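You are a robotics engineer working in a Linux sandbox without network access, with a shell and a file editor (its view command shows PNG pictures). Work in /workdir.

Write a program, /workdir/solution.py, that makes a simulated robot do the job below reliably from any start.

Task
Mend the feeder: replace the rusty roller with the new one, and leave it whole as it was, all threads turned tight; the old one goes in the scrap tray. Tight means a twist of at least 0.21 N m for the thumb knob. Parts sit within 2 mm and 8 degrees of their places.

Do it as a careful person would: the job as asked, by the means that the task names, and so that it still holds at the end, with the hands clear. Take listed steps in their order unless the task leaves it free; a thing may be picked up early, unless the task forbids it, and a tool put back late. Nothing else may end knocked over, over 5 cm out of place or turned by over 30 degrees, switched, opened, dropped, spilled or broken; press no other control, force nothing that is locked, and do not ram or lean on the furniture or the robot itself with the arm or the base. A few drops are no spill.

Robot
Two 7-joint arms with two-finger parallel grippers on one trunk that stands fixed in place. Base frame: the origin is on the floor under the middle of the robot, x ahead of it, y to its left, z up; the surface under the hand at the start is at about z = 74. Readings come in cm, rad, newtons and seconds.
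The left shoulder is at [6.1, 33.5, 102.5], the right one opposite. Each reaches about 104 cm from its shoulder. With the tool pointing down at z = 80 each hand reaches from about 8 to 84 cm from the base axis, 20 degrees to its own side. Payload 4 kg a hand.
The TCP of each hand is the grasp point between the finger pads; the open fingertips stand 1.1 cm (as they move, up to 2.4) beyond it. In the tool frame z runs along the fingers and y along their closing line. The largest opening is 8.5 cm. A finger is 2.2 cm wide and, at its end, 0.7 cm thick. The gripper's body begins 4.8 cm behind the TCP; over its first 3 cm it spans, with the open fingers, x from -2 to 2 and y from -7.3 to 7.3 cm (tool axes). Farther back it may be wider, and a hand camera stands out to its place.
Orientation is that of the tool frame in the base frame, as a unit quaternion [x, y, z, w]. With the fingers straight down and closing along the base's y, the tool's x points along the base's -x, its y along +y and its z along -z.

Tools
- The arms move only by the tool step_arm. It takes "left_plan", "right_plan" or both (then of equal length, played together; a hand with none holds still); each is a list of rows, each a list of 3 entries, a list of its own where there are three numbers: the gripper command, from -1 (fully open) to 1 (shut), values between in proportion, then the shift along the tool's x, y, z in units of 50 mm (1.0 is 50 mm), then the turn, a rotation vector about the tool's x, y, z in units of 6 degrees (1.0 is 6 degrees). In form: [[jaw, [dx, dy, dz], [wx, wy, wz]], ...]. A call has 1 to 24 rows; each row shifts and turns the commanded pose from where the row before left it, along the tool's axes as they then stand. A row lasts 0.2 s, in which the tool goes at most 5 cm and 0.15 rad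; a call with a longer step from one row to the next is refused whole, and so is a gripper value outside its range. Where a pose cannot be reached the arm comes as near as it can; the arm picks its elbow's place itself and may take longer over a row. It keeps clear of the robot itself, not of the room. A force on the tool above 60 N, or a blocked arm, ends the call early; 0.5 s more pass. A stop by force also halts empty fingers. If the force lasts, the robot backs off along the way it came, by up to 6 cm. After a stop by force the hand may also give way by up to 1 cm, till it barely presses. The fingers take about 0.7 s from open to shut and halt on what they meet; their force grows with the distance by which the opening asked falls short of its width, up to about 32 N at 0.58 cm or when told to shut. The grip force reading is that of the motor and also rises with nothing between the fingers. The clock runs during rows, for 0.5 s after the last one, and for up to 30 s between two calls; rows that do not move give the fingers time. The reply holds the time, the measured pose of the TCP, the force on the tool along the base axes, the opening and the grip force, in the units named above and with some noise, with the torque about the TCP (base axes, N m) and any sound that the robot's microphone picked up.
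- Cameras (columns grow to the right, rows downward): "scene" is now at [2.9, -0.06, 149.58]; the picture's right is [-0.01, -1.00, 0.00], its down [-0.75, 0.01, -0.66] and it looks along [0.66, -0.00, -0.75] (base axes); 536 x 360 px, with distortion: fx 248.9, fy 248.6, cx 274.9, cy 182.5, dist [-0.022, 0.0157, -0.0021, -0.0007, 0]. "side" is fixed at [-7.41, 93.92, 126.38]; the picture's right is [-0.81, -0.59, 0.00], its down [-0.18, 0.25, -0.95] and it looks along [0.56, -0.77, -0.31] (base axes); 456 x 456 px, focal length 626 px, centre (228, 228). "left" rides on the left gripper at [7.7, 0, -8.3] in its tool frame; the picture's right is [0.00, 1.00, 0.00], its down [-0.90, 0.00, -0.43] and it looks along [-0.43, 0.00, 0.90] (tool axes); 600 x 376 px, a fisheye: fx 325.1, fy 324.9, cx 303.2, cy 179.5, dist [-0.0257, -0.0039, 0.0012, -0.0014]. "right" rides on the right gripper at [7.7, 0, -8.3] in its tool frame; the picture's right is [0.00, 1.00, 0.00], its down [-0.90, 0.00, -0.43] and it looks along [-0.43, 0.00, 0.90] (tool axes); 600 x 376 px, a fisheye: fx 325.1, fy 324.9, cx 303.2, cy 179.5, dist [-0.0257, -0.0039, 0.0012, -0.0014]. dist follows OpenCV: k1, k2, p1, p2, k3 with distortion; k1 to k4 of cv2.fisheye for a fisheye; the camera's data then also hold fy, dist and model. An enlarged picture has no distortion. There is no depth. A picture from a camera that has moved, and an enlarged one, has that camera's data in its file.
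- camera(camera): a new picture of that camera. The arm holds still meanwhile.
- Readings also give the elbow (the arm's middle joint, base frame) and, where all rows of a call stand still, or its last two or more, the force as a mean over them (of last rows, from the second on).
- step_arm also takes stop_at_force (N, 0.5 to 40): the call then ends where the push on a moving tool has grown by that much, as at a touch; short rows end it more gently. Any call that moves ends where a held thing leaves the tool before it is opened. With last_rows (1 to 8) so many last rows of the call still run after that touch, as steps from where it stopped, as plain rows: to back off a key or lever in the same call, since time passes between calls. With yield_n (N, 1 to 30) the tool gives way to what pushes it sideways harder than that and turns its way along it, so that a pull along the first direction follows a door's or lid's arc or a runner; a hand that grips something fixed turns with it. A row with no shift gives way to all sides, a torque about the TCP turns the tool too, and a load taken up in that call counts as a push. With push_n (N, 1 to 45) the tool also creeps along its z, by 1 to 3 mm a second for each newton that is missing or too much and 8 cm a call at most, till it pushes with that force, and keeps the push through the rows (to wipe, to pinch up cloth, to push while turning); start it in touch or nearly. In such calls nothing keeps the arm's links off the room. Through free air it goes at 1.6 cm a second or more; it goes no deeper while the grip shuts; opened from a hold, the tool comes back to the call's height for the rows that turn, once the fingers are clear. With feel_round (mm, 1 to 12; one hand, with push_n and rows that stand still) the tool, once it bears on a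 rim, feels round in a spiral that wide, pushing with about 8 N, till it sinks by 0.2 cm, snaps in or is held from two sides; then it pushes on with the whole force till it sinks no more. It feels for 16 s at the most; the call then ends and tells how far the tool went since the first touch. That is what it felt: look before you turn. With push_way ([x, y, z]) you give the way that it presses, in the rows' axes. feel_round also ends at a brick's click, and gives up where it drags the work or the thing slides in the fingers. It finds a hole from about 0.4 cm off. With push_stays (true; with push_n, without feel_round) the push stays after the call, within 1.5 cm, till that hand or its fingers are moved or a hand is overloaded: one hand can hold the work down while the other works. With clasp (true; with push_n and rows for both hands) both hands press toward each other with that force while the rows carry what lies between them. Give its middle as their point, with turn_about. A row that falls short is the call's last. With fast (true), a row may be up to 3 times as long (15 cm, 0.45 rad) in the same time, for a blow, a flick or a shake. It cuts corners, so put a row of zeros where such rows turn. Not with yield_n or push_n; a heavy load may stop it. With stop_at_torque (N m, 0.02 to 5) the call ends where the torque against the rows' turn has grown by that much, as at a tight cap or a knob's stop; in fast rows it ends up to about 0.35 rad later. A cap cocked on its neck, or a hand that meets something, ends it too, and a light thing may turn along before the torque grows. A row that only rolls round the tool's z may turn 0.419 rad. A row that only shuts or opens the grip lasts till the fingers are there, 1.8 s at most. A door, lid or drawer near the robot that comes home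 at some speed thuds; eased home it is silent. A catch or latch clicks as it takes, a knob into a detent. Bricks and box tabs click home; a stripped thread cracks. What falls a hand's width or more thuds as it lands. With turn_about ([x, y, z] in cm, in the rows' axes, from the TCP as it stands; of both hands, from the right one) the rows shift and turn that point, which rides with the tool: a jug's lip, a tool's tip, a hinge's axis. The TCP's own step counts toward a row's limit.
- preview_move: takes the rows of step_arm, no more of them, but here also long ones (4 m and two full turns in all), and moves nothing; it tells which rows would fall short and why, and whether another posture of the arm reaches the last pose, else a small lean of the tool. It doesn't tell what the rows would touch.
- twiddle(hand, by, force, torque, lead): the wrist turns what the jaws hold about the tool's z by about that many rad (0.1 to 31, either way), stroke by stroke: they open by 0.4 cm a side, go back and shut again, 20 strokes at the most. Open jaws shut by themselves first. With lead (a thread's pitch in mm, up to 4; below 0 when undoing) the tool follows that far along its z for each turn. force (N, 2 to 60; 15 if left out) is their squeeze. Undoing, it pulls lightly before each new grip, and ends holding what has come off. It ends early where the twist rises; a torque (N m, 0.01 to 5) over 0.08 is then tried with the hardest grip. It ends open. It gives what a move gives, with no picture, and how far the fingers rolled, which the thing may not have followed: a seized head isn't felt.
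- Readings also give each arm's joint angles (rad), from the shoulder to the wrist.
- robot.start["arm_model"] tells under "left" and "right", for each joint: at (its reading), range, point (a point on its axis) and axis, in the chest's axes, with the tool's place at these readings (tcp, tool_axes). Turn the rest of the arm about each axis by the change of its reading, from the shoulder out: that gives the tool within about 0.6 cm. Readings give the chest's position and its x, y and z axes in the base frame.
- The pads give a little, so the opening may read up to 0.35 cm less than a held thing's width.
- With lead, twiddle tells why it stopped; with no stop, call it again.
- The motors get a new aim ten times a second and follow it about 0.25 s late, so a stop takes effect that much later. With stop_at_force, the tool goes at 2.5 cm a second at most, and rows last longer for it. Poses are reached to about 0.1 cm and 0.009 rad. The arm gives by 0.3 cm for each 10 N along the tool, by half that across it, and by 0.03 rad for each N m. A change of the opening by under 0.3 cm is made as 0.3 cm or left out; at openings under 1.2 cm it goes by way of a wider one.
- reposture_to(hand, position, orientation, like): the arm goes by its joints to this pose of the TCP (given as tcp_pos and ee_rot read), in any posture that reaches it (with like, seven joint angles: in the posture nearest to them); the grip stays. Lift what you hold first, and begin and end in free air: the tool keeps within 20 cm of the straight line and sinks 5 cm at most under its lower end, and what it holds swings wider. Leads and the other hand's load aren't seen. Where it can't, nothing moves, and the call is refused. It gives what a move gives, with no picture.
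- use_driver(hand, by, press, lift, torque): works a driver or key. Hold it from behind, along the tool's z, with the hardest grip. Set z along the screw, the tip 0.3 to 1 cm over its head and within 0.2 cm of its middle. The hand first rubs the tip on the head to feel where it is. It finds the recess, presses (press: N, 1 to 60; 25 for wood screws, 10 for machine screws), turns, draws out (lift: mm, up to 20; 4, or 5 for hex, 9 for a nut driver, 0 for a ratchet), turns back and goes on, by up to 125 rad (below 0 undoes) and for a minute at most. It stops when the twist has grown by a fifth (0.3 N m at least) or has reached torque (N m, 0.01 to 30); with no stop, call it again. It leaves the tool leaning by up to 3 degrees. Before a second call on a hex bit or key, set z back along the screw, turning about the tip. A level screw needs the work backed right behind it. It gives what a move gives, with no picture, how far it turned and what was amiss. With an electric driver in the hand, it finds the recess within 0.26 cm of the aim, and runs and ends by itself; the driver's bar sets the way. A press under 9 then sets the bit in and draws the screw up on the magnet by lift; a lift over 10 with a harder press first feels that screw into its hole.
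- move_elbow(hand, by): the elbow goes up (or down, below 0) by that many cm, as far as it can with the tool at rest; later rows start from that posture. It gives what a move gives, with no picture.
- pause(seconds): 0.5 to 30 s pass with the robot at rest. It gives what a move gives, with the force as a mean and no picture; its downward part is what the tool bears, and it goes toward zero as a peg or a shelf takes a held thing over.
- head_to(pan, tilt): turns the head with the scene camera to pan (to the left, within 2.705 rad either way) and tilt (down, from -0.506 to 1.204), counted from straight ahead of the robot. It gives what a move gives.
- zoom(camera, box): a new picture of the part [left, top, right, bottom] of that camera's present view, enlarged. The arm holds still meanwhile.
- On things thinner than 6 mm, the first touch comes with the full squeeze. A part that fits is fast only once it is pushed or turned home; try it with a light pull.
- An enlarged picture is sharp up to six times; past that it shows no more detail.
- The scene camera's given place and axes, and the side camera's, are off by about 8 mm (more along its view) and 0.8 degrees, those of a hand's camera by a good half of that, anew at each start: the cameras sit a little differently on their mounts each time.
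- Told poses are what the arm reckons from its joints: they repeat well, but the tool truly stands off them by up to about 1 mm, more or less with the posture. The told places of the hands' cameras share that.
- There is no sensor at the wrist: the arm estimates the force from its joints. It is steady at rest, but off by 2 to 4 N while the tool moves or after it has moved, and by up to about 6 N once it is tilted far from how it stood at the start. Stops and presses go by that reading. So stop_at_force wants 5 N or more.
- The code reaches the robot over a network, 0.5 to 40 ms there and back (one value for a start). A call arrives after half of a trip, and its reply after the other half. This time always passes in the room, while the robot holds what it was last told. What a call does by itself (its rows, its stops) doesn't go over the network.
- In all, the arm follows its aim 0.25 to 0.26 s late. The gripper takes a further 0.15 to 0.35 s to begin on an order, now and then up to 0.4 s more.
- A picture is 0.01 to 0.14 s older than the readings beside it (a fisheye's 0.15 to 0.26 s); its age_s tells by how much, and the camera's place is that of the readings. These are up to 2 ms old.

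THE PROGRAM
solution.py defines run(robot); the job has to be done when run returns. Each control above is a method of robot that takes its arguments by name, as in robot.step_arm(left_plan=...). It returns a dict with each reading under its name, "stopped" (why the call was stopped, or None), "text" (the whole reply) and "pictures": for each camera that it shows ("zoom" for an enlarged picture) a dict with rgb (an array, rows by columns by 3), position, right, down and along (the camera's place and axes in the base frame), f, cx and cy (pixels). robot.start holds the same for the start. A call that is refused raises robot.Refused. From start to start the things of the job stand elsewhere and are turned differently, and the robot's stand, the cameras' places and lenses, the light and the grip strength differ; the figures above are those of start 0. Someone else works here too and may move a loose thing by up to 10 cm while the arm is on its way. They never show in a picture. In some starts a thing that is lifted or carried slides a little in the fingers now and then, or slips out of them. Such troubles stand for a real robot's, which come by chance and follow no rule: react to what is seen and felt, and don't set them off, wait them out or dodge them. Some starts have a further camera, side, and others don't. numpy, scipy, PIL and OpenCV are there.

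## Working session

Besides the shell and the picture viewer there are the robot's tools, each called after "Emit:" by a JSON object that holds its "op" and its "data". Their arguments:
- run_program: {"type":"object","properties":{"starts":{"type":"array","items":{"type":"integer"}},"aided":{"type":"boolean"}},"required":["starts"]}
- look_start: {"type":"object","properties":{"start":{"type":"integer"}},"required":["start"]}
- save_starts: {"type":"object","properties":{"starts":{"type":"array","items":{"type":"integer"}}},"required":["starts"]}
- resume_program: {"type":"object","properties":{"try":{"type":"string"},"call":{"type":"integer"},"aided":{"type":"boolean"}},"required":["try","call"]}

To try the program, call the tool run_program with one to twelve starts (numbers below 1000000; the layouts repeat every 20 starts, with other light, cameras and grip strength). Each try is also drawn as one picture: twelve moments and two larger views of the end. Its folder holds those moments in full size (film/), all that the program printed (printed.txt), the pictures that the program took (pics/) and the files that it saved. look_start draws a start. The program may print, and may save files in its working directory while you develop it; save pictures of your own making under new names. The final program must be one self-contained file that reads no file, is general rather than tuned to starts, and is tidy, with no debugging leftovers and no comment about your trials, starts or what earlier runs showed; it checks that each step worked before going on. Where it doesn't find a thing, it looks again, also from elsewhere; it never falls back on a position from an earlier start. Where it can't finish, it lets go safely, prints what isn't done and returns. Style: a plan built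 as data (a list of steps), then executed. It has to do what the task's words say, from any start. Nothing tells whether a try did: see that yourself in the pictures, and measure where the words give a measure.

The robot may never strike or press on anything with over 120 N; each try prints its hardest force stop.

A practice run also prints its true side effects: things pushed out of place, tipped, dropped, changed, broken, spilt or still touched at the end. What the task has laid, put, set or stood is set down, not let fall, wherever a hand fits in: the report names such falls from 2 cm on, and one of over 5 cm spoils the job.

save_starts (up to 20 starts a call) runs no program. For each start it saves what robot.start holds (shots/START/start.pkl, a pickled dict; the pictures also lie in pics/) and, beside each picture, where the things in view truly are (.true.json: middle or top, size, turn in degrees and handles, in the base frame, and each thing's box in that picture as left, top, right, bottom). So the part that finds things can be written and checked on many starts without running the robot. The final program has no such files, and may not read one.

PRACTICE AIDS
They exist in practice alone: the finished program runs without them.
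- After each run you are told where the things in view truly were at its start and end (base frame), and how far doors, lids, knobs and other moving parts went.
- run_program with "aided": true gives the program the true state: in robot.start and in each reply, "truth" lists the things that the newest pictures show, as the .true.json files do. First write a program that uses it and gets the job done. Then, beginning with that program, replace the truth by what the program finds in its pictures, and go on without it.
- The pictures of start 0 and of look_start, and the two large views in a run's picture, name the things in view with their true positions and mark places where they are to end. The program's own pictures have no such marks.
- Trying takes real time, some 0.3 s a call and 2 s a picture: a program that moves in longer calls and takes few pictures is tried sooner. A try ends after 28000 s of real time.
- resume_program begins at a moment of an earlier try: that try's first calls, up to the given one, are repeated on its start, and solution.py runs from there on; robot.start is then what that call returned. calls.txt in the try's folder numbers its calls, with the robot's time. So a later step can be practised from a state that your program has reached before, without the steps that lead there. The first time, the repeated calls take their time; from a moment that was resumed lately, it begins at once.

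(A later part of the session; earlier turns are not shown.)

View /workdir/v/a.png

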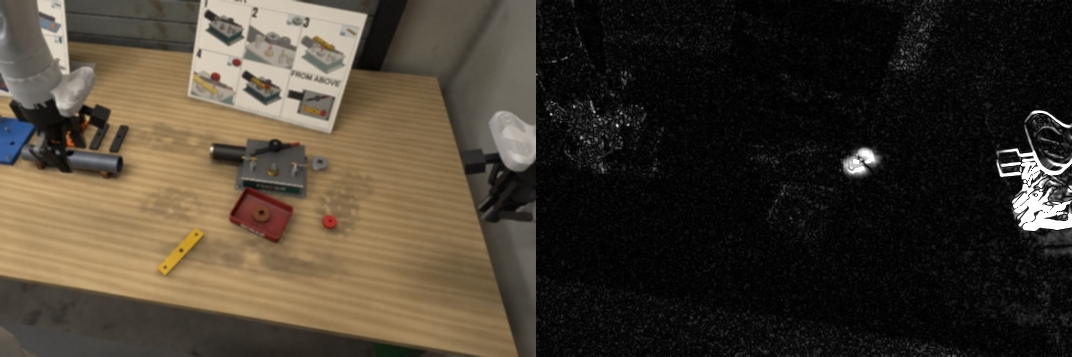

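```bash
cd /workdir && ls && cat build.sh && wc -l core.py debug.py && sed -n 1,420p core.py
```

```text
__pycache__
build.sh
core.py
debug.py
dev
exp
lg.sh
lib0.py
mont.py
pics
runs
shots
solution.py
start0
v
#!/bin/sh
cd /workdir; cat core.py debug.py > solution.py; python3 -m py_compile solution.py
 1216 core.py
   75 debug.py
 1291 total
"""Mend the feeder: swap its rusty roller for the new one and close it up again.

Lengths are in cm and angles in rad. A pose is a 4x4 matrix, in the base frame unless said otherwise.
Parts are found by their colour and measured by fitting their edges in the hand cameras' pictures.
The job is the list PLAN at the end of this file; a step that goes wrong looks again and starts over.
"""
from collections import namedtuple

import cv2
import numpy as np
from scipy.optimize import least_squares
from scipy.spatial.transform import Rotation


class Trouble(Exception):
    """A step has not worked and may be tried again."""


# ---------------------------------------------------------------- geometry

X, Y, Z = np.eye(3)
DEGREE = np.pi / 180
DOWN = np.diag([-1.0, 1.0, -1.0])
inverse = np.linalg.inv
norm = np.linalg.norm


def rot(vector):
    return Rotation.from_rotvec(vector).as_matrix()


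def frame(position=(0, 0, 0), axes=np.eye(3)):
    pose = np.eye(4)
    pose[:3, :3], pose[:3, 3] = axes, position
    return pose


def moved(pose, change):
    """The pose shifted by change[:3] and turned by change[3:], in its own axes."""
    return pose @ frame(change[:3], rot(change[3:]))


def spun(pose, angle):
    return pose @ frame(axes=rot(angle * Z))


def raised(pose, height):
    return frame(height * Z) @ pose


def carry(pose, points):
    """Points given in the axes of a pose (or of each of several poses), in the base frame."""
    if pose.ndim == 2:
        return points @ pose[:3, :3].T + pose[:3, 3]
    return points @ pose[:, :3, :3].transpose(0, 2, 1) + pose[:, None, :3, 3]


def difference(pose, goal):
    """The shift and the rotation vector that lead from pose to goal, in the axes of pose."""
    step = inverse(pose) @ goal
    return step[:3, 3], Rotation.from_matrix(step[:3, :3]).as_rotvec()


def tilt(pose):
    return np.arccos(np.clip(pose[2, 2], -1, 1))


def heading(vector):
    return np.arctan2(vector[..., 1], vector[..., 0])


def wrap(angle):
    return (angle + np.pi) % (2 * np.pi) - np.pi


def angles(count, span=2 * np.pi):
    return np.arange(count) * span / count


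def ramp(value, zero, one):
    return np.clip((value - zero) / (one - zero), 0, 1)


def hand_axes(yaw, lean=np.zeros(3)):
    return rot(lean) @ rot(yaw * Z) @ DOWN


def yaw_and_lean(pose):
    axis = np.cross(-Z, pose[:3, 2])
    lean = axis / max(norm(axis), 1e-9) * np.arctan2(norm(axis), -pose[2, 2])
    return heading((rot(-lean) @ pose[:3, :3] @ DOWN)[:, 0]), lean


class Box:
    """An obstacle between two corners, given in the axes of a pose."""

    def __init__(self, pose, low, high):
        self.into, self.low, self.high = inverse(pose), np.array(low), np.array(high)

    def gap(self, points):
        local = carry(self.into, points)
        return np.maximum(self.low - local, local - self.high).max(-1)


# ---------------------------------------------------------------- pictures

WOOD = np.array([0.16, 0.29])
TINTS = {  # how well a pixel fits a colour, from log(R/G), log(G/B) and its brightness against the table's
    'yellow': lambda a, b, light: ramp(b, 0.6, 1.0) * ramp(a, 0.62, 0.48),
    'red': lambda a, b, light: ramp(a - b, 0.3, 0.55),
    'rust': lambda a, b, light: ramp(a, 0.28, 0.42) * ramp(a - b, 0.55, 0.35) * ramp(b - a, 0.35, 0.15),
    'grey': lambda a, b, light: ramp(abs(a) + abs(b), 0.3, 0.16) * ramp(light, 0.25, 0.4),
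    'white': lambda a, b, light: ramp(abs(a) + abs(b), 0.3, 0.2) * ramp(light, 1.0, 1.2),
    'wood': lambda a, b, light: ramp(np.hypot(a - WOOD[0], b - WOOD[1]), 0.2, 0.14),
}


def sample(image, uv):
    uv = np.clip(uv, -1e4, 1e4).astype(np.float32)
    return cv2.remap(image, uv[..., 0], uv[..., 1], cv2.INTER_LINEAR, borderMode=cv2.BORDER_REPLICATE)


def plane(xs, ys, z):
    return np.stack(np.broadcast_arrays(xs[:, None], ys[None, :], z), -1)


class View:
    """A picture with its camera. mount corrects the camera's told pose; wood is the table's colour in it."""

    def __init__(self, picture, mount=np.zeros(6), wood=(*WOOD, 100)):
        u, _, v = np.linalg.svd(np.column_stack([picture[key] for key in ('right', 'down', 'along')]))
        self.told = frame(picture['position'], u @ v)
        self.pose = moved(self.told, mount)
        self.focal = np.array([picture['f'], picture.get('fy', picture['f'])])
        self.middle = np.array([picture['cx'], picture['cy']])
        self.model, self.bend = picture.get('model'), picture.get('dist')
        self.rgb = cv2.GaussianBlur(picture['rgb'].astype(np.float32), (0, 0), 0.9)
        self.size = np.array(self.rgb.shape[1::-1])
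        self.colour = np.dstack([-np.diff(np.log(self.rgb + 3)), self.rgb.mean(2)])
        self.wood, self.tints = wood, {}

    def tint(self, name):
        if name not in self.tints:
            a, b = (self.colour[..., :2] - self.wood[:2] + WOOD).transpose(2, 0, 1)
            self.tints[name] = TINTS[name](a, b, self.colour[..., 2] / self.wood[2]).astype(np.float32)
        return self.tints[name]

    def pixels(self, points, camera=None):
        camera = self.pose if camera is None else camera
        local = (points - camera[:3, 3]) @ camera[:3, :3]
        xy = local[..., :2] / np.maximum(local[..., 2:], 1e-3)
        radius, k = norm(xy, axis=-1, keepdims=True) + 1e-9, self.bend
        if self.model == 'fisheye':
            angle = np.arctan(radius)
            xy = xy / radius * angle * np.polyval([k[3], k[2], k[1], k[0], 1], angle ** 2)
        elif self.model:
            xy = xy * np.polyval([k[4], k[1], k[0], 1], np.minimum(radius, 1.5) ** 2)
        return xy * self.focal + self.middle

    def shows(self, uv):
        return ((uv > 3) & (uv < self.size - 4)).all(-1)

    def scale(self, point):
        """Pixels per cm at a point."""
        return self.focal[0] / ((point - self.pose[:3, 3]) @ self.pose[:3, 2])

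    def map(self, tint, grid):
        uv = self.pixels(grid)
        return sample(self.tint(tint), uv) * self.shows(uv)

    def along_sight(self, points, origin, normal=Z):
        """Where the lines of sight through the points meet a plane."""
        eye = self.pose[:3, 3]
        return eye + (points - eye) * ((origin - eye) @ normal / ((points - eye) @ normal))[..., None]

    def box_round(self, points):
        uv = self.pixels(points)
        return [int(n) for n in np.r_[np.maximum(uv.min(0), 0), np.minimum(uv.max(0), self.size)]]

    def table_colour(self):
        uv = self.pixels(plane(np.arange(32.0, 62), np.arange(-35.0, 35), TABLE))
        return np.median(sample(self.colour, uv)[self.shows(uv)], axis=0)


# ---------------------------------------------------------------- shapes and their fit to pictures

Edge = namedtuple('Edge', 'point tangent face1 face2 smooth')


def line(start, end, face1, face2, pitch=0.2):
    count = int(norm(end - start) / pitch)
    return [Edge(start + (i + 0.5) / count * (end - start), (end - start) / norm(end - start), face1, face2, False)
            for i in range(count)]


def outward(angle):
    return np.cos(angle) * X + np.sin(angle) * Y


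def ring(middle, radius, *slopes):
    """A round edge between two faces, whose normals rise by these slopes."""
    return [Edge(middle + radius * r, np.cross(Z, r), *(r * np.cos(s) + Z * np.sin(s) for s in slopes), False)
            for r in map(outward, angles(max(20, int(radius * 32))))]


def hole(middle, radius):
    slope = np.sign(middle[2]) * np.pi / 2
    return ring(middle, radius, slope, slope)


def disc(low, high, radius, chamfer):
    edges = [Edge(z * Z + radius * outward(a), Z, outward(a - np.pi / 48), outward(a + np.pi / 48), True)
             for a in angles(48) for z in np.linspace(low, high, 6)[1:-1]]
    for z, side in ((low, -1), (high, 1)):
        edges += ring(z * Z, radius - chamfer, side * np.pi / 2, side * np.pi / 4)
        edges += ring((z - side * chamfer) * Z, radius, side * np.pi / 4, 0)
    return edges


def block(half, corner=0.0):
    edges = []
    for along, u, v in ((X, Y, Z), (Y, Z, X), (Z, X, Y))[:2 if corner else 3]:
        for face1, face2 in ((u, v), (u, -v), (-u, v), (-u, -v)):
            middle, reach = (face1 + face2) * half, along * half - along * corner
            edges += line(middle - reach, middle + reach, face1, face2)
    return edges


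def square_hole(z, half):
    face = np.sign(z) * Z
    return [edge for u, v in ((X, Y), (Y, X), (-X, Y), (-Y, X))
            for edge in line(z * Z + half * (u - 0.9 * v), z * Z + half * (u + 0.9 * v), face, face, 0.08)]


class Match:
    """Edge points of a shape, and where a picture shows an edge next to each."""

    def __init__(self, view, points, found, normals, weights):
        self.view, self.points, self.found, self.normals, self.weights = view, points, found, normals, weights

    def misses(self, pose, camera=None):
        return ((self.view.pixels(carry(pose, self.points), camera) - self.found) * self.normals).sum(1)


class Shape:
    def __init__(self, tint, edges):
        self.tint = tint
        self.points, self.tangents, self.face1, self.face2, self.smooth = map(np.array, zip(*edges))

    def project(self, view, pose):
        """The edge points that face the camera: their places, pixels, normals, and which are on the outline."""
        sight = carry(inverse(pose), view.pose[:3, 3]) - self.points
        sight /= norm(sight, axis=1, keepdims=True)
        facing1, facing2 = (sight * self.face1).sum(1), (sight * self.face2).sum(1)
        outline = facing1 * facing2 < 0
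        seen = outline | ((np.minimum(facing1, facing2) > 0.12) & ~self.smooth)
        uv, along, out = (view.pixels(carry(pose, (self.points + 0.01 * way)[seen]))
                          for way in (0, self.tangents, self.face1 + self.face2))
        normals = (along - uv)[:, ::-1] * [1, -1]
        normals /= norm(normals, axis=1, keepdims=True) + 1e-12
        normals[((out - uv) * normals).sum(1) < 0] *= -1
        return self.points[seen], uv, normals, outline[seen]

    def match(self, view, pose, reach):
        """Look up to reach cm to both sides of each edge; from afar only the coloured outline counts."""
        points, uv, normals, outline = self.project(view, pose)
        rough = reach > 0.25
        used = view.shows(uv) & (outline | (not rough))
        if used.sum() < 12:
            return None
        points, uv, normals, outline = points[used], uv[used], normals[used], outline[used]
        scale = view.scale(pose[:3, 3])
        reach = max(reach * scale, 2.0)
        pitch = max(0.5, reach / 16)
        gap = max(1, round(1.2 / pitch))
        count = round(reach / pitch) + gap + 1
        offsets = np.arange(-count, count + 1) * pitch
        grid = uv[:, None] + offsets[None, :, None] * normals[:, None]
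        aside = 0.04 * scale * (normals[:, ::-1] * [1, -1])[:, None]
        rgb = sum(sample(view.rgb, grid + k * aside) for k in (-1, 0, 1)) / 3
        tint = sample(view.tint(self.tint), grid)
        step = norm(rgb[:, 2 * gap:] - rgb[:, :-2 * gap], axis=2) / (rgb.mean((1, 2))[:, None] + 10)
        fall = np.maximum(tint[:, :-2 * gap] - tint[:, 2 * gap:], 0) * outline[:, None]
        offsets = offsets[gap:-gap]
        merit = (np.sqrt(step) * (0.15 if rough else 1) + fall) * np.exp(-0.5 * (offsets / reach) ** 2)
        peak = (step[:, 1:-1] >= step[:, :-2]) & (step[:, 1:-1] >= step[:, 2:])
        merit = merit[:, 1:-1] * (peak | rough)
        i, k = np.arange(len(points)), merit.argmax(1) + 1
        before, top, after = step[i, k - 1], step[i, k], step[i, k + 1]
        fraction = np.clip(0.5 * (after - before) / np.maximum(2 * top - before - after, 1e-6), -0.5, 0.5)
        found = uv + (offsets[k] + fraction * pitch)[:, None] * normals
        weights = ramp(top, 0.03, 0.15)
        if rough:
            weights = ramp(fall[i, k], 0.1, 0.5) + 0.1 * weights
        return Match(view, points, found, normals / scale, weights * (merit.max(1) > 0))

    def refine(self, view, start, slack, basis, reaches):
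        """The pose near start that fits best, and the share of the edges that the picture bears out.

        slack holds the shifts and turns to be expected, along the axes in basis.
        """
        def pose_at(change):
            return frame(start[:3, 3] + basis @ change[:3], rot(basis @ change[3:]) @ start[:3, :3])

        change, stiffness = np.zeros(6), np.array(slack) ** -2.0
        for reach in reaches:
            match = self.match(view, pose_at(change), reach)
            if match is None:
                return start, 0.0
            misses = match.misses(pose_at(change))
            slopes = np.column_stack([match.misses(pose_at(change + 1e-4 * u)) - misses for u in np.eye(6)]) / 1e-4
            step = np.zeros(6)
            for width in np.array([1.0, 0.6, 0.4, 0.3]) * reach:
                weighted = slopes.T * match.weights / (1 + ((misses + slopes @ step) / width) ** 2) ** 2 / reach ** 2
                step = -np.linalg.solve(weighted @ slopes + np.diag(stiffness), weighted @ misses + stiffness * change)
            change = change + step
        pose = pose_at(change)
        return pose, float(np.mean(match.weights * np.exp(-0.5 * (match.misses(pose) / 0.025) ** 2)))

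    def slide(self, view, guesses, reach):
        """Each guess moved level by up to reach cm to where colour and edges agree best; the best come first."""
        scale = view.scale(guesses[0][:3, 3])
        shrink = min(1.0, 14 / scale)
        rgb, tint = (cv2.resize(image, None, fx=shrink, fy=shrink, interpolation=cv2.INTER_AREA)
                     for image in (view.rgb, view.tint(self.tint)))
        gx, gy = (cv2.Sobel(np.log(rgb + 10), cv2.CV_32F, *order) / 8 for order in ((1, 0), (0, 1)))
        ways = np.dstack([(gx * gx - gy * gy).sum(2), 2 * (gx * gy).sum(2)])
        ways = cv2.GaussianBlur(ways / ((gx * gx + gy * gy).sum(2, keepdims=True) + 0.003), (0, 0), 0.8)
        layers = np.dstack([2 * tint - 1, ways]).astype(np.float32)
        margin = int(reach * scale * shrink) + 1
        outlines = [((uv + 0.5) * shrink - 0.5, normals)
                    for _, uv, normals, _ in (self.project(view, guess) for guess in guesses)]
        area = np.mean([cv2.contourArea(cv2.convexHull(uv.astype(np.float32))) for uv, _ in outlines])
        ranked = []
        for guess, (uv, normals) in zip(guesses, outlines):
            corner = np.floor(uv.min(0))
            at = np.round(uv - corner).astype(np.int32)
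            size = at.max(0) + 1
            cover = cv2.fillConvexPoly(np.zeros(size[::-1], np.float32), cv2.convexHull(at), 0.5 / area)
            stencil = np.dstack([cover, 0 * cover, 0 * cover])
            twice = 2 * heading(normals)
            np.add.at(stencil, (at[:, 1], at[:, 0]), np.c_[0 * twice, np.cos(twice), np.sin(twice)] / len(at))
            window = cv2.warpAffine(layers, np.c_[np.eye(2), margin - corner], tuple(size + 2 * margin))
            _, score, _, best = cv2.minMaxLoc(cv2.matchTemplate(window, stencil, cv2.TM_CCORR))
            place = guess[:3, 3] + view.pose[:3, :2] @ (np.array(best) - margin) / (shrink * scale)
            ranked.append((score, frame(view.along_sight(place, guess[:3, 3]), guess[:3, :3])))
        return [pose for _, pose in sorted(ranked, key=lambda entry: -entry[0])]

    def measure(self, view, guesses, reach, slack, basis=np.eye(3), tries=3):
        """The best fit, and its quality, that can be had from these guesses."""
        fits = [self.refine(view, start, slack, basis, reaches)
                for start in self.slide(view, guesses, reach)[:tries]
                for reaches in ((0.5, 0.3, 0.15, 0.08, 0.05, 0.04), (0.15, 0.08, 0.05, 0.04))]
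        return max(fits, key=lambda fit: fit[1])


def calibrate(shape, views, poses, target, height_slack):
    """A hand camera's mount and the pose of a level shape, from its fits in views from several sides."""
    matches = [shape.match(view, pose, 0.05) for view, pose in zip(views, poses)]
    weights = [match.weights * (abs(match.misses(pose)) < 0.025) for match, pose in zip(matches, poses)]

    def placed(x):
        return frame(target[:3, 3] + x[6:9], rot(x[9] * Z) @ target[:3, :3])

    def errors(x):
        terms = [x[:3] / 0.5, x[3:6] / 0.008, x[6:10] / [5, 5, height_slack, 1]]
        for match, weight, play in zip(matches, weights, x[10:].reshape(-1, 6)):
            misses = match.misses(moved(placed(x), play), moved(match.view.told, x[:6]))
            terms += [misses * weight / 0.04, play[:3] / 0.03, play[3:] / 0.002]
        return np.concatenate(terms)

    x = least_squares(errors, np.zeros(10 + 6 * len(views)), x_scale='jac').x
    if abs(x[10:].reshape(-1, 6)[:, :3]).max() > 0.15:
        raise Trouble('the views of the bar disagree')
    return x[:6], placed(x)


# ---------------------------------------------------------------- the things of the job

TABLE = 74.0          # roughly; the height is felt at the knob
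BAR_HEIGHT = 7.3      # of the mounted bar's middle over the table
TIGHT = 0.21          # N m
PITCH = 1.0           # mm, of the stud's thread
THREAD = 0.6          # how far the knob runs down it
TRAY_FLOOR = 0.4
LEAFLET_LEAN = 0.4
WORK_AREA = np.arange(22, 92, 0.25), np.arange(-52, 52, 0.25)
GOOD_FIT = 0.5

LEVEL = (0.5, 0.5, 0.1, 0.005, 0.005, 0.15)
NEARLY_LEVEL = (0.5, 0.5, 0.5, 0.04, 0.04, 0.15)
TUMBLED = (1, 1, 2, 0.3, 0.3, 0.3)

BAR_EDGES = block(np.array([6, 1.2, 0.4])) + [
    edge for z in (-0.4, 0.4) for x, radius in ((-4.8, 0.335), (0, 0.435), (4.8, 0.335))
    for edge in hole(x * X + z * Z, radius)]
BAR_BESIDE_KNOB = Shape('yellow', [edge for edge in BAR_EDGES if edge.point[0] < 2.5])
ROLLER_EDGES = disc(-0.7, 0.7, 2.0, 0.08) + square_hole(0.7, 0.635) + square_hole(-0.7, 0.635)
KNOB_EDGES = disc(-0.3, 0.8, 1.49, 0.09) + hole(0.8 * Z, 0.325) + hole(-0.8 * Z, 0.325) + hole(-0.8 * Z, 0.75)
TRAY_EDGES = block(np.array([6, 4.5, 1.4]), corner=1.2)

FEEDER_BLOCKS = (  # x from, x to, y from, y to, top; in the axes of the mounted bar, x toward the knob
    (-8.2, 8.2, -3.8, 10.7, -6.4),    # foot
    (-7.0, 7.0, -2.9, 9.8, -2.7),     # deck
    (-18.5, -7.0, 1.8, 7.4, -2.0),    # motor
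    (3.8, 7.5, 1.4, 2.7, -0.4),       # wire guides
    (-7.5, -3.8, 1.4, 2.7, -0.4),
    (4.25, 5.35, -0.55, 0.55, -0.4),  # posts
    (-5.35, -4.25, -0.55, 0.55, -0.4),
    (4.5, 5.1, -0.3, 0.3, 1.7),       # stud
    (-5.1, -4.5, -0.3, 0.3, 0.9),     # pin
    (-0.6, 0.6, -0.6, 0.6, 0.3),      # shaft
    (-1.9, 1.5, 5.2, 8.6, 0.0),       # idler and its lever
    (-6.3, -1.5, 3.4, 6.6, -0.6),
    (1.0, 5.0, 7.0, 9.4, -0.6),
)


class Part:
    """A loose thing. It is gripped across its y axis or, if it is round, across any diameter.
```

```bash
cd /workdir && sed -n 420,820p core.py
```

```text
    """A loose thing. It is gripped across its y axis or, if it is round, across any diameter.

    turns: in how many ways it can be turned about z and look the same (0: any)
    seat: its place in the axes of the mounted bar; entry: how far it is lifted till it is off that seat
    """

    def __init__(self, name, tint, edges, half, turns, seat=None, entry=None):
        self.name, self.shape, self.half, self.turns = name, Shape(tint, edges), np.array(half), turns
        self.seat, self.entry = seat, entry
        self.round = half[0] == half[1]
        self.width = 2 * half[1]
        self.pose = None      # where it was last
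        self.lost = True      # whether it has to be looked for
        self.home = None      # where it belongs on the feeder
        self.hand = None      # the hand that holds it
        self.grip = None      # its pose in that hand's axes

    def alike(self, pose):
        return [spun(pose, angle) for angle in angles(self.turns or 12)]

    def headings(self):
        """Turns about z that cover all its looks, closely enough to start a fit from."""
        return angles(6 if self.round else 36, 2 * np.pi / self.turns) if self.turns else [0.0]

    def outline(self):
        return self.shape.points[::max(1, len(self.shape.points) // 40)]

    def is_at(self, place, within=0.15):
        """Whether it sits at that place, as far as its shape can tell."""
        if self.lost or self.hand:
            return False
        shift, turn = min((difference(pose, self.pose) for pose in self.alike(place)), key=lambda d: norm(d[1]))
        return norm(shift) < within and norm(turn[:3 if self.turns else 2]) < 6 * DEGREE


def find_spots(view, part, height, allowed):
    """Poses at that height where the part's colour fills its footprint and not its surroundings, with scores."""
    grid = plane(*WORK_AREA, height)
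    tint = view.map(part.shape.tint, grid)
    steps = np.arange(-8, 8.1, 0.25)
    yaws = [0.0] if part.round else angles(24, np.pi)
    scores = []
    for yaw in yaws:
        local = plane(steps, steps, 0.0) @ rot(yaw * Z)
        out = norm(local, axis=-1) - part.half[0] if part.round else (abs(local) - part.half)[..., :2].max(-1)
        inside, border = out < 0, (out > 0.6) & (out < 1.8)
        scores.append(cv2.filter2D(tint, -1, inside / inside.sum() - border / border.sum()))
    score, best_yaw = np.max(scores, 0) * allowed(grid), np.argmax(scores, 0)
    spots = []
    while score.max() > 0.25 and len(spots) < 3:
        at = np.unravel_index(score.argmax(), score.shape)
        spots.append((score[at], frame(grid[at], rot(yaws[best_yaw[at]] * Z))))
        score[norm(grid - grid[at], axis=-1) < part.half[0] + 3] = 0
    return spots


def find_leaflets(view, table):
    """Large white sheets that stand on the table and lean back, as obstacles."""
    grid = plane(np.arange(40, 135, 0.5), np.arange(-55, 75, 0.5), table)
    white = cv2.morphologyEx(np.uint8(view.map('white', grid) > 0.5), cv2.MORPH_OPEN, np.ones((2, 2)))
    sheets = []
    for contour in cv2.findContours(white, cv2.RETR_EXTERNAL, cv2.CHAIN_APPROX_SIMPLE)[0]:
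        hull = cv2.approxPolyDP(cv2.convexHull(contour), 1.5, True)[:, 0]
        if cv2.contourArea(hull) < 2400:
            continue
        corners = grid[hull[:, 1], hull[:, 0]]
        sides, middles = np.roll(corners, -1, 0) - corners, (np.roll(corners, -1, 0) + corners) / 2
        front = np.argmax(abs(sides[:, 1]) * (middles[:, 0] < corners[:, 0].min() + 10))
        along = sides[front] / norm(sides[front]) * -np.sign(sides[front, 1])
        back = rot(-LEAFLET_LEAN * along) @ np.cross(Z, along)
        sheet = frame(middles[front], np.column_stack([along, back, np.cross(along, back)]))
        face = carry(inverse(sheet), view.along_sight(corners, middles[front], back))
        sheets.append(Box(sheet, (face[:, 0].min() - 0.5, -0.5, 0), (face[:, 0].max() + 0.5, 12, 31)))
    return sheets


# ---------------------------------------------------------------- a hand

FINGERTIP = 2.42      # beyond the TCP, when the fingers hold a part
WRIST = 31.0          # behind the TCP
STILL = [[0, 0, 0], [0, 0, 0]]


def hand_outline(opening):
    """Points on the fingers, the gripper's body and its camera, in the tool's axes."""
    pad = opening / 2
    profile = ((FINGERTIP, pad), (FINGERTIP, pad + 0.7), (1.5, pad + 0.7), (0.5, pad + 1.0), (-1.2, pad + 1.6),
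               (-3.0, pad + 3.0), (-4.8, min(pad + 4.5, 7.3)), (-7.8, 7.3))
    points = [(x, side * y, z) for z, y in profile for side in (-1, 1) for x in (-1.1, 0, 1.1)]
    points += [5 * outward(angle) + z * Z for angle in angles(8) for z in (-9, -15, -22)]
    points += [(x, y, z) for x in (6, 10) for y in (-2.5, 2.5) for z in (-7, -12)]
    return np.array(points)


class Hand:
    def __init__(self, robot, side):
        self.robot, self.side, self.sign = robot, side, 1 if side == 'left' else -1
        self.reading = robot.start
        self.jaw, self.part, self.parked = -1.0, None, False
        self.lens = View(robot.start['pictures'][side])
        self.camera = inverse(self.pose) @ self.lens.told
        self.mount, self.wood = np.zeros(6), self.lens.table_colour()
        self.shoulder = np.add(robot.start['chest position'], robot.start['arm_model'][side]['point'][1])

    def read(self, key):
        return self.reading[f'{self.side}_{key}']

    @property
    def pose(self):
        return frame(self.read('tcp_pos'), Rotation.from_quat(self.read('ee_rot')).as_matrix())

    def outline(self):
        points = hand_outline(self.read('grip_width'))
        return np.vstack([points, carry(self.part.grip, self.part.outline())]) if self.part else points

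    def bearing(self, poses):
        """The direction from the shoulder to the wrist."""
        return heading(poses[..., :3, 3] - WRIST * poses[..., :3, 2] - self.shoulder)

    def roll(self, poses):
        """How far the last joint is wound; it runs from just over 0 to just under a full turn."""
        return self.sign * (heading(poses[..., :3, 1]) - np.pi / 2 - self.bearing(poses)) % (2 * np.pi)

    def strain(self, poses):
        """How awkward each pose is for the arm; infinite where it is out of reach."""
        arm = poses[:, :3, 3] - WRIST * poses[:, :3, 2] - self.shoulder
        stretch, roll = norm(arm, axis=1), self.roll(poses)
        lean = np.arccos(np.clip(-poses[:, 2, 2], -1, 1))
        spare = np.minimum(roll, 2 * np.pi - roll) - 0.5 * abs(np.sin(roll)) * lean
        excess = np.array([(stretch - 66) / 3, (32 - norm(arm[:, :2], axis=1)) / 5, (self.sign * arm[:, 1] - 2) / 3,
                           (0.5 - spare) / 0.17, lean / 0.5]).clip(0)
        return np.where(excess.max(0) > 2, np.inf, (excess ** 2).sum(0) + 0.05 * (roll - 1.3) ** 2)

    def call(self, control, **arguments):
        self.reading, self.parked = getattr(self.robot, control)(**arguments), False
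        if self.part and (self.read('grip_width') < self.part.width - 0.5
                          or 'left the tool' in (self.reading['stopped'] or '')):
            part = self.part
            self.let_go()
            part.lost = True
            raise Trouble(f'the {part.name} has slipped out of the fingers')
        return self.reading['stopped']

    def play(self, steps, **options):
        return self.call('step_arm', **{f'{self.side}_plan': [[self.jaw, *step] for step in steps]}, **options)

    def path(self, start, goal, pace):
        """Poses on the straight way to the goal, turning the way round that the wrist allows."""
        (yaw0, lean0), (yaw1, lean1) = yaw_and_lean(start), yaw_and_lean(goal)
        turn = wrap(yaw1 - yaw0)
        if abs(turn) > 0.1 or norm(goal[:3, 3] - start[:3, 3]) > 8:
            wound = np.pi - self.read('joint angles')[6]
            needed = self.sign * (self.roll(goal) - wound) + wrap(self.bearing(goal) - self.bearing(start))
            turn = needed + wrap(turn - needed)
        shift = goal[:3, 3] - start[:3, 3]
        count = int(max(norm(shift) / pace, (abs(turn) + norm(lean1 - lean0)) / 0.14)) + 1
        return [frame(start[:3, 3] + t * shift, hand_axes(yaw0 + t * turn, lean0 + t * (lean1 - lean0)))
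                for t in np.arange(1, count + 1) / count]

    def move(self, *goals, pace=3.0, rest=0, **options):
        """Go through the goals at pace cm a row. With options for step_arm, tell whether a touch ended it."""
        poses = [self.pose]
        for goal in goals:
            poses += self.path(poses[-1], goal, pace)
        steps = [[list(shift / 5), list(turn / (6 * DEGREE))] for shift, turn in map(difference, poses, poses[1:])]
        steps += [STILL] * rest
        for first in range(0, len(steps), 24):
            stopped = self.play(steps[first:first + 24], **options)
            if stopped and options:
                return True
            if stopped or 'out of reach' in self.reading['text']:
                raise Trouble(f'the {self.side} arm did not get there: {stopped or "out of reach"}')
        return False

    def settle(self, goal):
        """Work off what is left of the way to a goal that is close."""
        for share in (0.7, 0.5, 0.4, 0.3):
            shift, turn = difference(self.pose, goal)
            if norm(shift[:2]) < 0.055 and norm(turn) < 0.012:
                break
            self.move(moved(self.pose, share * np.r_[shift, turn]), pace=0.5, rest=1)

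    def tuck_elbow(self):
        """Keep the elbow from standing out to the side, where the room may be."""
        if self.sign * (self.read('elbow')[1] - self.shoulder[1]) > 5:
            self.call('move_elbow', hand=self.side, by=15)

    def open(self, width):
        self.jaw = float(np.clip(1 - 2 * width / 8.5, -1, 1))
        if abs(self.read('grip_width') - width) > 0.15:
            self.play([STILL] * 2)

    def twiddle(self, way, torque):
        """Screw what is between the fingers on (way 1) or off (way -1) for a while, and tell why that ended."""
        stopped = self.call('twiddle', hand=self.side, by=25 * way, lead=PITCH * way, force=20, torque=torque)
        self.jaw = 1 - self.read('grip_width') / 4.25
        return stopped or ''

    def twists(self, count, turn):
        """Roll on clockwise in count steps, and read the twist against that after each."""
        readings = []
        for _ in range(count):
            self.play([[[0, 0, 0], [0, 0, turn / (24 * DEGREE)]]] * 4 + [STILL] * 2)
            readings.append(self.read('ft_torque')[2])
        return np.array(readings)

    def hold(self, part):
        """Take note that the fingers have the part."""
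        self.jaw, self.part, part.hand = 1.0, part, self
        part.grip = inverse(self.pose) @ part.pose
        part.grip[1, 3] = 0

    def let_go(self):
        part = self.part
        part.pose, part.hand, self.part = self.pose @ part.grip, None, None

    def zoom(self, point, span):
        """A view of the span cm round a point. The arm has to be at rest."""
        camera = self.pose @ self.camera
        half = int(np.clip(self.lens.focal[0] * span / norm(point - camera[:3, 3]), 50, self.lens.size[1] / 2))
        middle = np.clip(self.lens.pixels(point, camera), half, self.lens.size - half).astype(int)
        box = [int(n) for n in np.r_[middle - half, middle + half]]
        return View(self.robot.zoom(camera=self.side, box=box)['pictures']['zoom'], self.mount, self.wood)

    def picture(self):
        return View(self.robot.camera(camera=self.side)['pictures'][self.side], self.mount, self.wood)


# ---------------------------------------------------------------- the job

HOVER = 4.5           # height over a grip or a place from which it is looked at and approached
PLAY = 0.55           # between each finger and a part that it passes


class Job:
    def __init__(self, robot):
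        self.robot = robot
        self.hands = [Hand(robot, 'right'), Hand(robot, 'left')]
        self.knob = Part('knob', 'red', KNOB_EDGES, (1.5, 1.5, 0.8), 0, (4.8, 0, 1.2), 1.4)
        self.bar = Part('bar', 'yellow', BAR_EDGES, (6, 1.2, 0.4), 2, (0, 0, 0), 2.2)
        self.rusty = Part('rusty roller', 'rust', ROLLER_EDGES, (2, 2, 0.7), 4, (0, 0, -1.2), 2.3)
        self.new = Part('new roller', 'grey', ROLLER_EDGES, (2, 2, 0.7), 4, (0, 0, -1.2), 2.3)
        self.tray = Part('scrap tray', 'red', TRAY_EDGES, (6, 4.5, 1.4), 2)
        self.parts = [self.knob, self.bar, self.rusty, self.new]
        self.table, self.feeder, self.leaflets, self.room = TABLE, [], [], None
        self.scene_lens = View(robot.start['pictures']['scene'])
        self.scene_mount, self.scene_wood = np.zeros(6), self.scene_lens.table_colour()

    # ---- keeping clear

    def obstacles(self, but=None):
        boxes = [Box(frame(), (-500, -500, 0), (500, 500, self.table))] + self.feeder + self.leaflets
        boxes += [Box(part.pose, -part.half, part.half) for part in self.parts
                  if part is not but and not part.lost and not part.hand]
        if self.tray.pose is not None:
            half = self.tray.half
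            for axis in (X, Y):
                boxes += [Box(self.tray.pose, -half, half - axis * (2 * half - 0.5)),
                          Box(self.tray.pose, -half + axis * (2 * half - 0.5), half)]
        return boxes

    def gaps(self, poses, outline, but=None):
        """The distance from the outline, at each pose, to each obstacle."""
        points = carry(poses, outline)
        return np.array([box.gap(points).min(-1) for box in self.obstacles(but)])

    def effort(self, hand, poses, opening, but=None, hover=HOVER):
        """How awkward and how tight each pose is; infinite where it cannot be taken."""
        effort = np.maximum(hand.strain(poses), hand.strain(raised(poses, hover)))
        possible = np.isfinite(effort)
        gaps = self.gaps(poses[possible], hand_outline(opening), but)
        effort[possible] += np.where(gaps.min(0) < 0.05, np.inf, 2 * (ramp(gaps, 1.2, 0) ** 2).sum(0))
        return effort

    def travel(self, hand, goal):
        """Go to the goal, no higher than it takes to pass over what is in the way."""
        for other in self.hands:
            if other is not hand and not other.parked:
                self.park(other)
        self.cross(hand, goal)

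    def cross(self, hand, goal):
        hand.tuck_elbow()
        start, outline = hand.pose, hand.outline()
        margin = 1.5 if norm(goal[:2, 3] - start[:2, 3]) > 2 else 0.5
        for height in np.arange(min(start[2, 3], goal[2, 3]), self.table + 24):
            ends = [raised(pose, max(0, height - pose[2, 3])) for pose in (start, goal)]
            gaps = self.gaps(np.array(hand.path(*ends, 1.0)), outline)
            if gaps.min() > margin and gaps[0].min() > 2.5 * margin:
                break
        else:
            ends = start, goal
        hand.move(*ends, goal, rest=3)

    def park(self, hand):
        """Move the hand to its own side, out of the other's way and out of the scene camera's view."""
        self.cross(hand, frame(hand.shoulder * [1, 1, 0] + (35, 2 * hand.sign, self.table + 23),
                               hand_axes(hand.sign * np.pi / 2)))
        hand.tuck_elbow()
        hand.parked = True

    # ---- looking

    def scene(self):
        for hand in self.hands:
            if not hand.parked:
                self.park(hand)
        box = self.scene_lens.box_round(plane(np.array([25, 135]), np.array([-52, 52]), self.table).reshape(-1, 3))
        return View(self.robot.zoom(camera='scene', box=box)['pictures']['zoom'], self.scene_mount, self.scene_wood)

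    def viewpoint(self, hand, point, distance, roll=None):
        """The easiest pose, and its effort, from which the hand's camera sees the point ahead of the fingers."""
        bearing = heading(point - hand.shoulder)
        sight = hand.camera[:3, 3] + distance * (np.cos(0.26) * Z - np.sin(0.26) * X)
        rolls = angles(18) if roll is None else [roll]
        axes = [hand_axes(bearing + hand.sign * roll, lean * outward(bearing - np.pi / 2))
                for roll in rolls for lean in np.arange(-0.26, 0.8, 0.13)]
        poses = np.array([frame(point - a @ sight, a) for a in axes])
        effort = self.effort(hand, poses, 8.5, hover=0) + 0.2 * abs(hand.roll(poses) - hand.roll(hand.pose))
        return poses[effort.argmin()], effort.min()

    def look(self, point, distance, hands=None, roll=None):
        """Bring the camera of the hand that has it easiest over the point, and return that hand."""
        choices = [(hand, *self.viewpoint(hand, point, distance, roll)) for hand in hands or self.hands]
        hand, pose, effort = min(choices, key=lambda choice: choice[2] + 2 * choice[0].parked)
        if not np.isfinite(effort):
            return None
        self.travel(hand, pose)
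        return hand

    def spots(self, view, part):
        """Where a view suggests that the part lies, on the table or on the feeder; the likeliest first."""
        def on_table(grid):
            taken = self.feeder[1:3] + self.leaflets
            if part is self.knob and not self.tray.lost:
                taken = taken + [Box(self.tray.pose, -self.tray.half - 0.5, self.tray.half + 0.5)]
            return np.min([box.gap(grid) for box in taken], 0) > 0.5

        def on_feeder(grid):
            return self.feeder[1].gap(grid - 3 * Z) < 1

        spots = find_spots(view, part, self.table + part.half[2], on_table)
        if part is not self.tray and part.pose is not None:
            spots += find_spots(view, part, self.bar.home[2, 3] - 1, on_feeder)
        return [pose for _, pose in sorted(spots, key=lambda spot: -spot[0])]

    def overviews(self, part):
        """Views to search in: the scene camera's, then the hands' from where the part was and from all over."""
        yield self.scene()
        places = [np.array([x, y, self.table]) for x in (65, 40) for y in (-30, -5, 20)]
        if part.pose is not None:
            places.insert(0, part.pose[:3, 3])
        for place in places:
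            hand = self.look(place, 30)
            if hand:
                yield hand.picture()

    def recognise(self, part, view, spot):
        """The part's pose in a close view of a spot, and the quality of that fit."""
        place, fit = spot[:3, 3], (None, 0.0)
        if place[2] < self.table + 2:
            level = [frame(place, rot(yaw * Z)) for yaw in part.headings()]
            fit = part.shape.measure(view, level, 4, LEVEL)
        return fit

    def find(self, part):
        """Look for a part whose place is not known."""
        if not part.lost:
            return
        tried = []
        for overview in self.overviews(part):
            for spot in self.spots(overview, part):
                if any(norm(spot[:3, 3] - place) < 1.5 for place in tried):
                    continue
                tried.append(spot[:3, 3])
                hand = self.look(spot[:3, 3], 16 + 1.5 * part.half[0])
                if not hand:
                    continue
                pose, quality = self.recognise(part, hand.zoom(spot[:3, 3], part.half[0] + 4), spot)
                if quality > GOOD_FIT:
                    if part.pose is not None:
                        pose = min(part.alike(pose), key=lambda alike: norm(difference(alike, part.pose)[1]))
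                    part.pose, part.lost = pose, False
                    return
        raise Trouble(f'the {part.name} was not found')

    def check(self, hand, part, good=GOOD_FIT):
        """Measure a part that should be in front of the hand's camera."""
        view = hand.zoom(part.pose[:3, 3], part.half[0] + 2)
        resting = tilt(part.pose) < 0.03 and abs(part.pose[2, 3] - part.half[2] - self.table) < 0.25
        guesses = [spun(part.pose, angle) for angle in ((0, -0.1, 0.1) if part.turns else (0,))]
        pose, quality = part.shape.measure(view, guesses, 1.2, LEVEL if resting else NEARLY_LEVEL)
        if quality < good:
            part.lost = True
            raise Trouble(f'the {part.name} is not where it was')
        part.pose, part.lost = pose, False

    def check_grip(self, part):
        """Measure how the part lies between the fingers; it may have slid."""
        hand = part.hand
        tool = hand.pose
```

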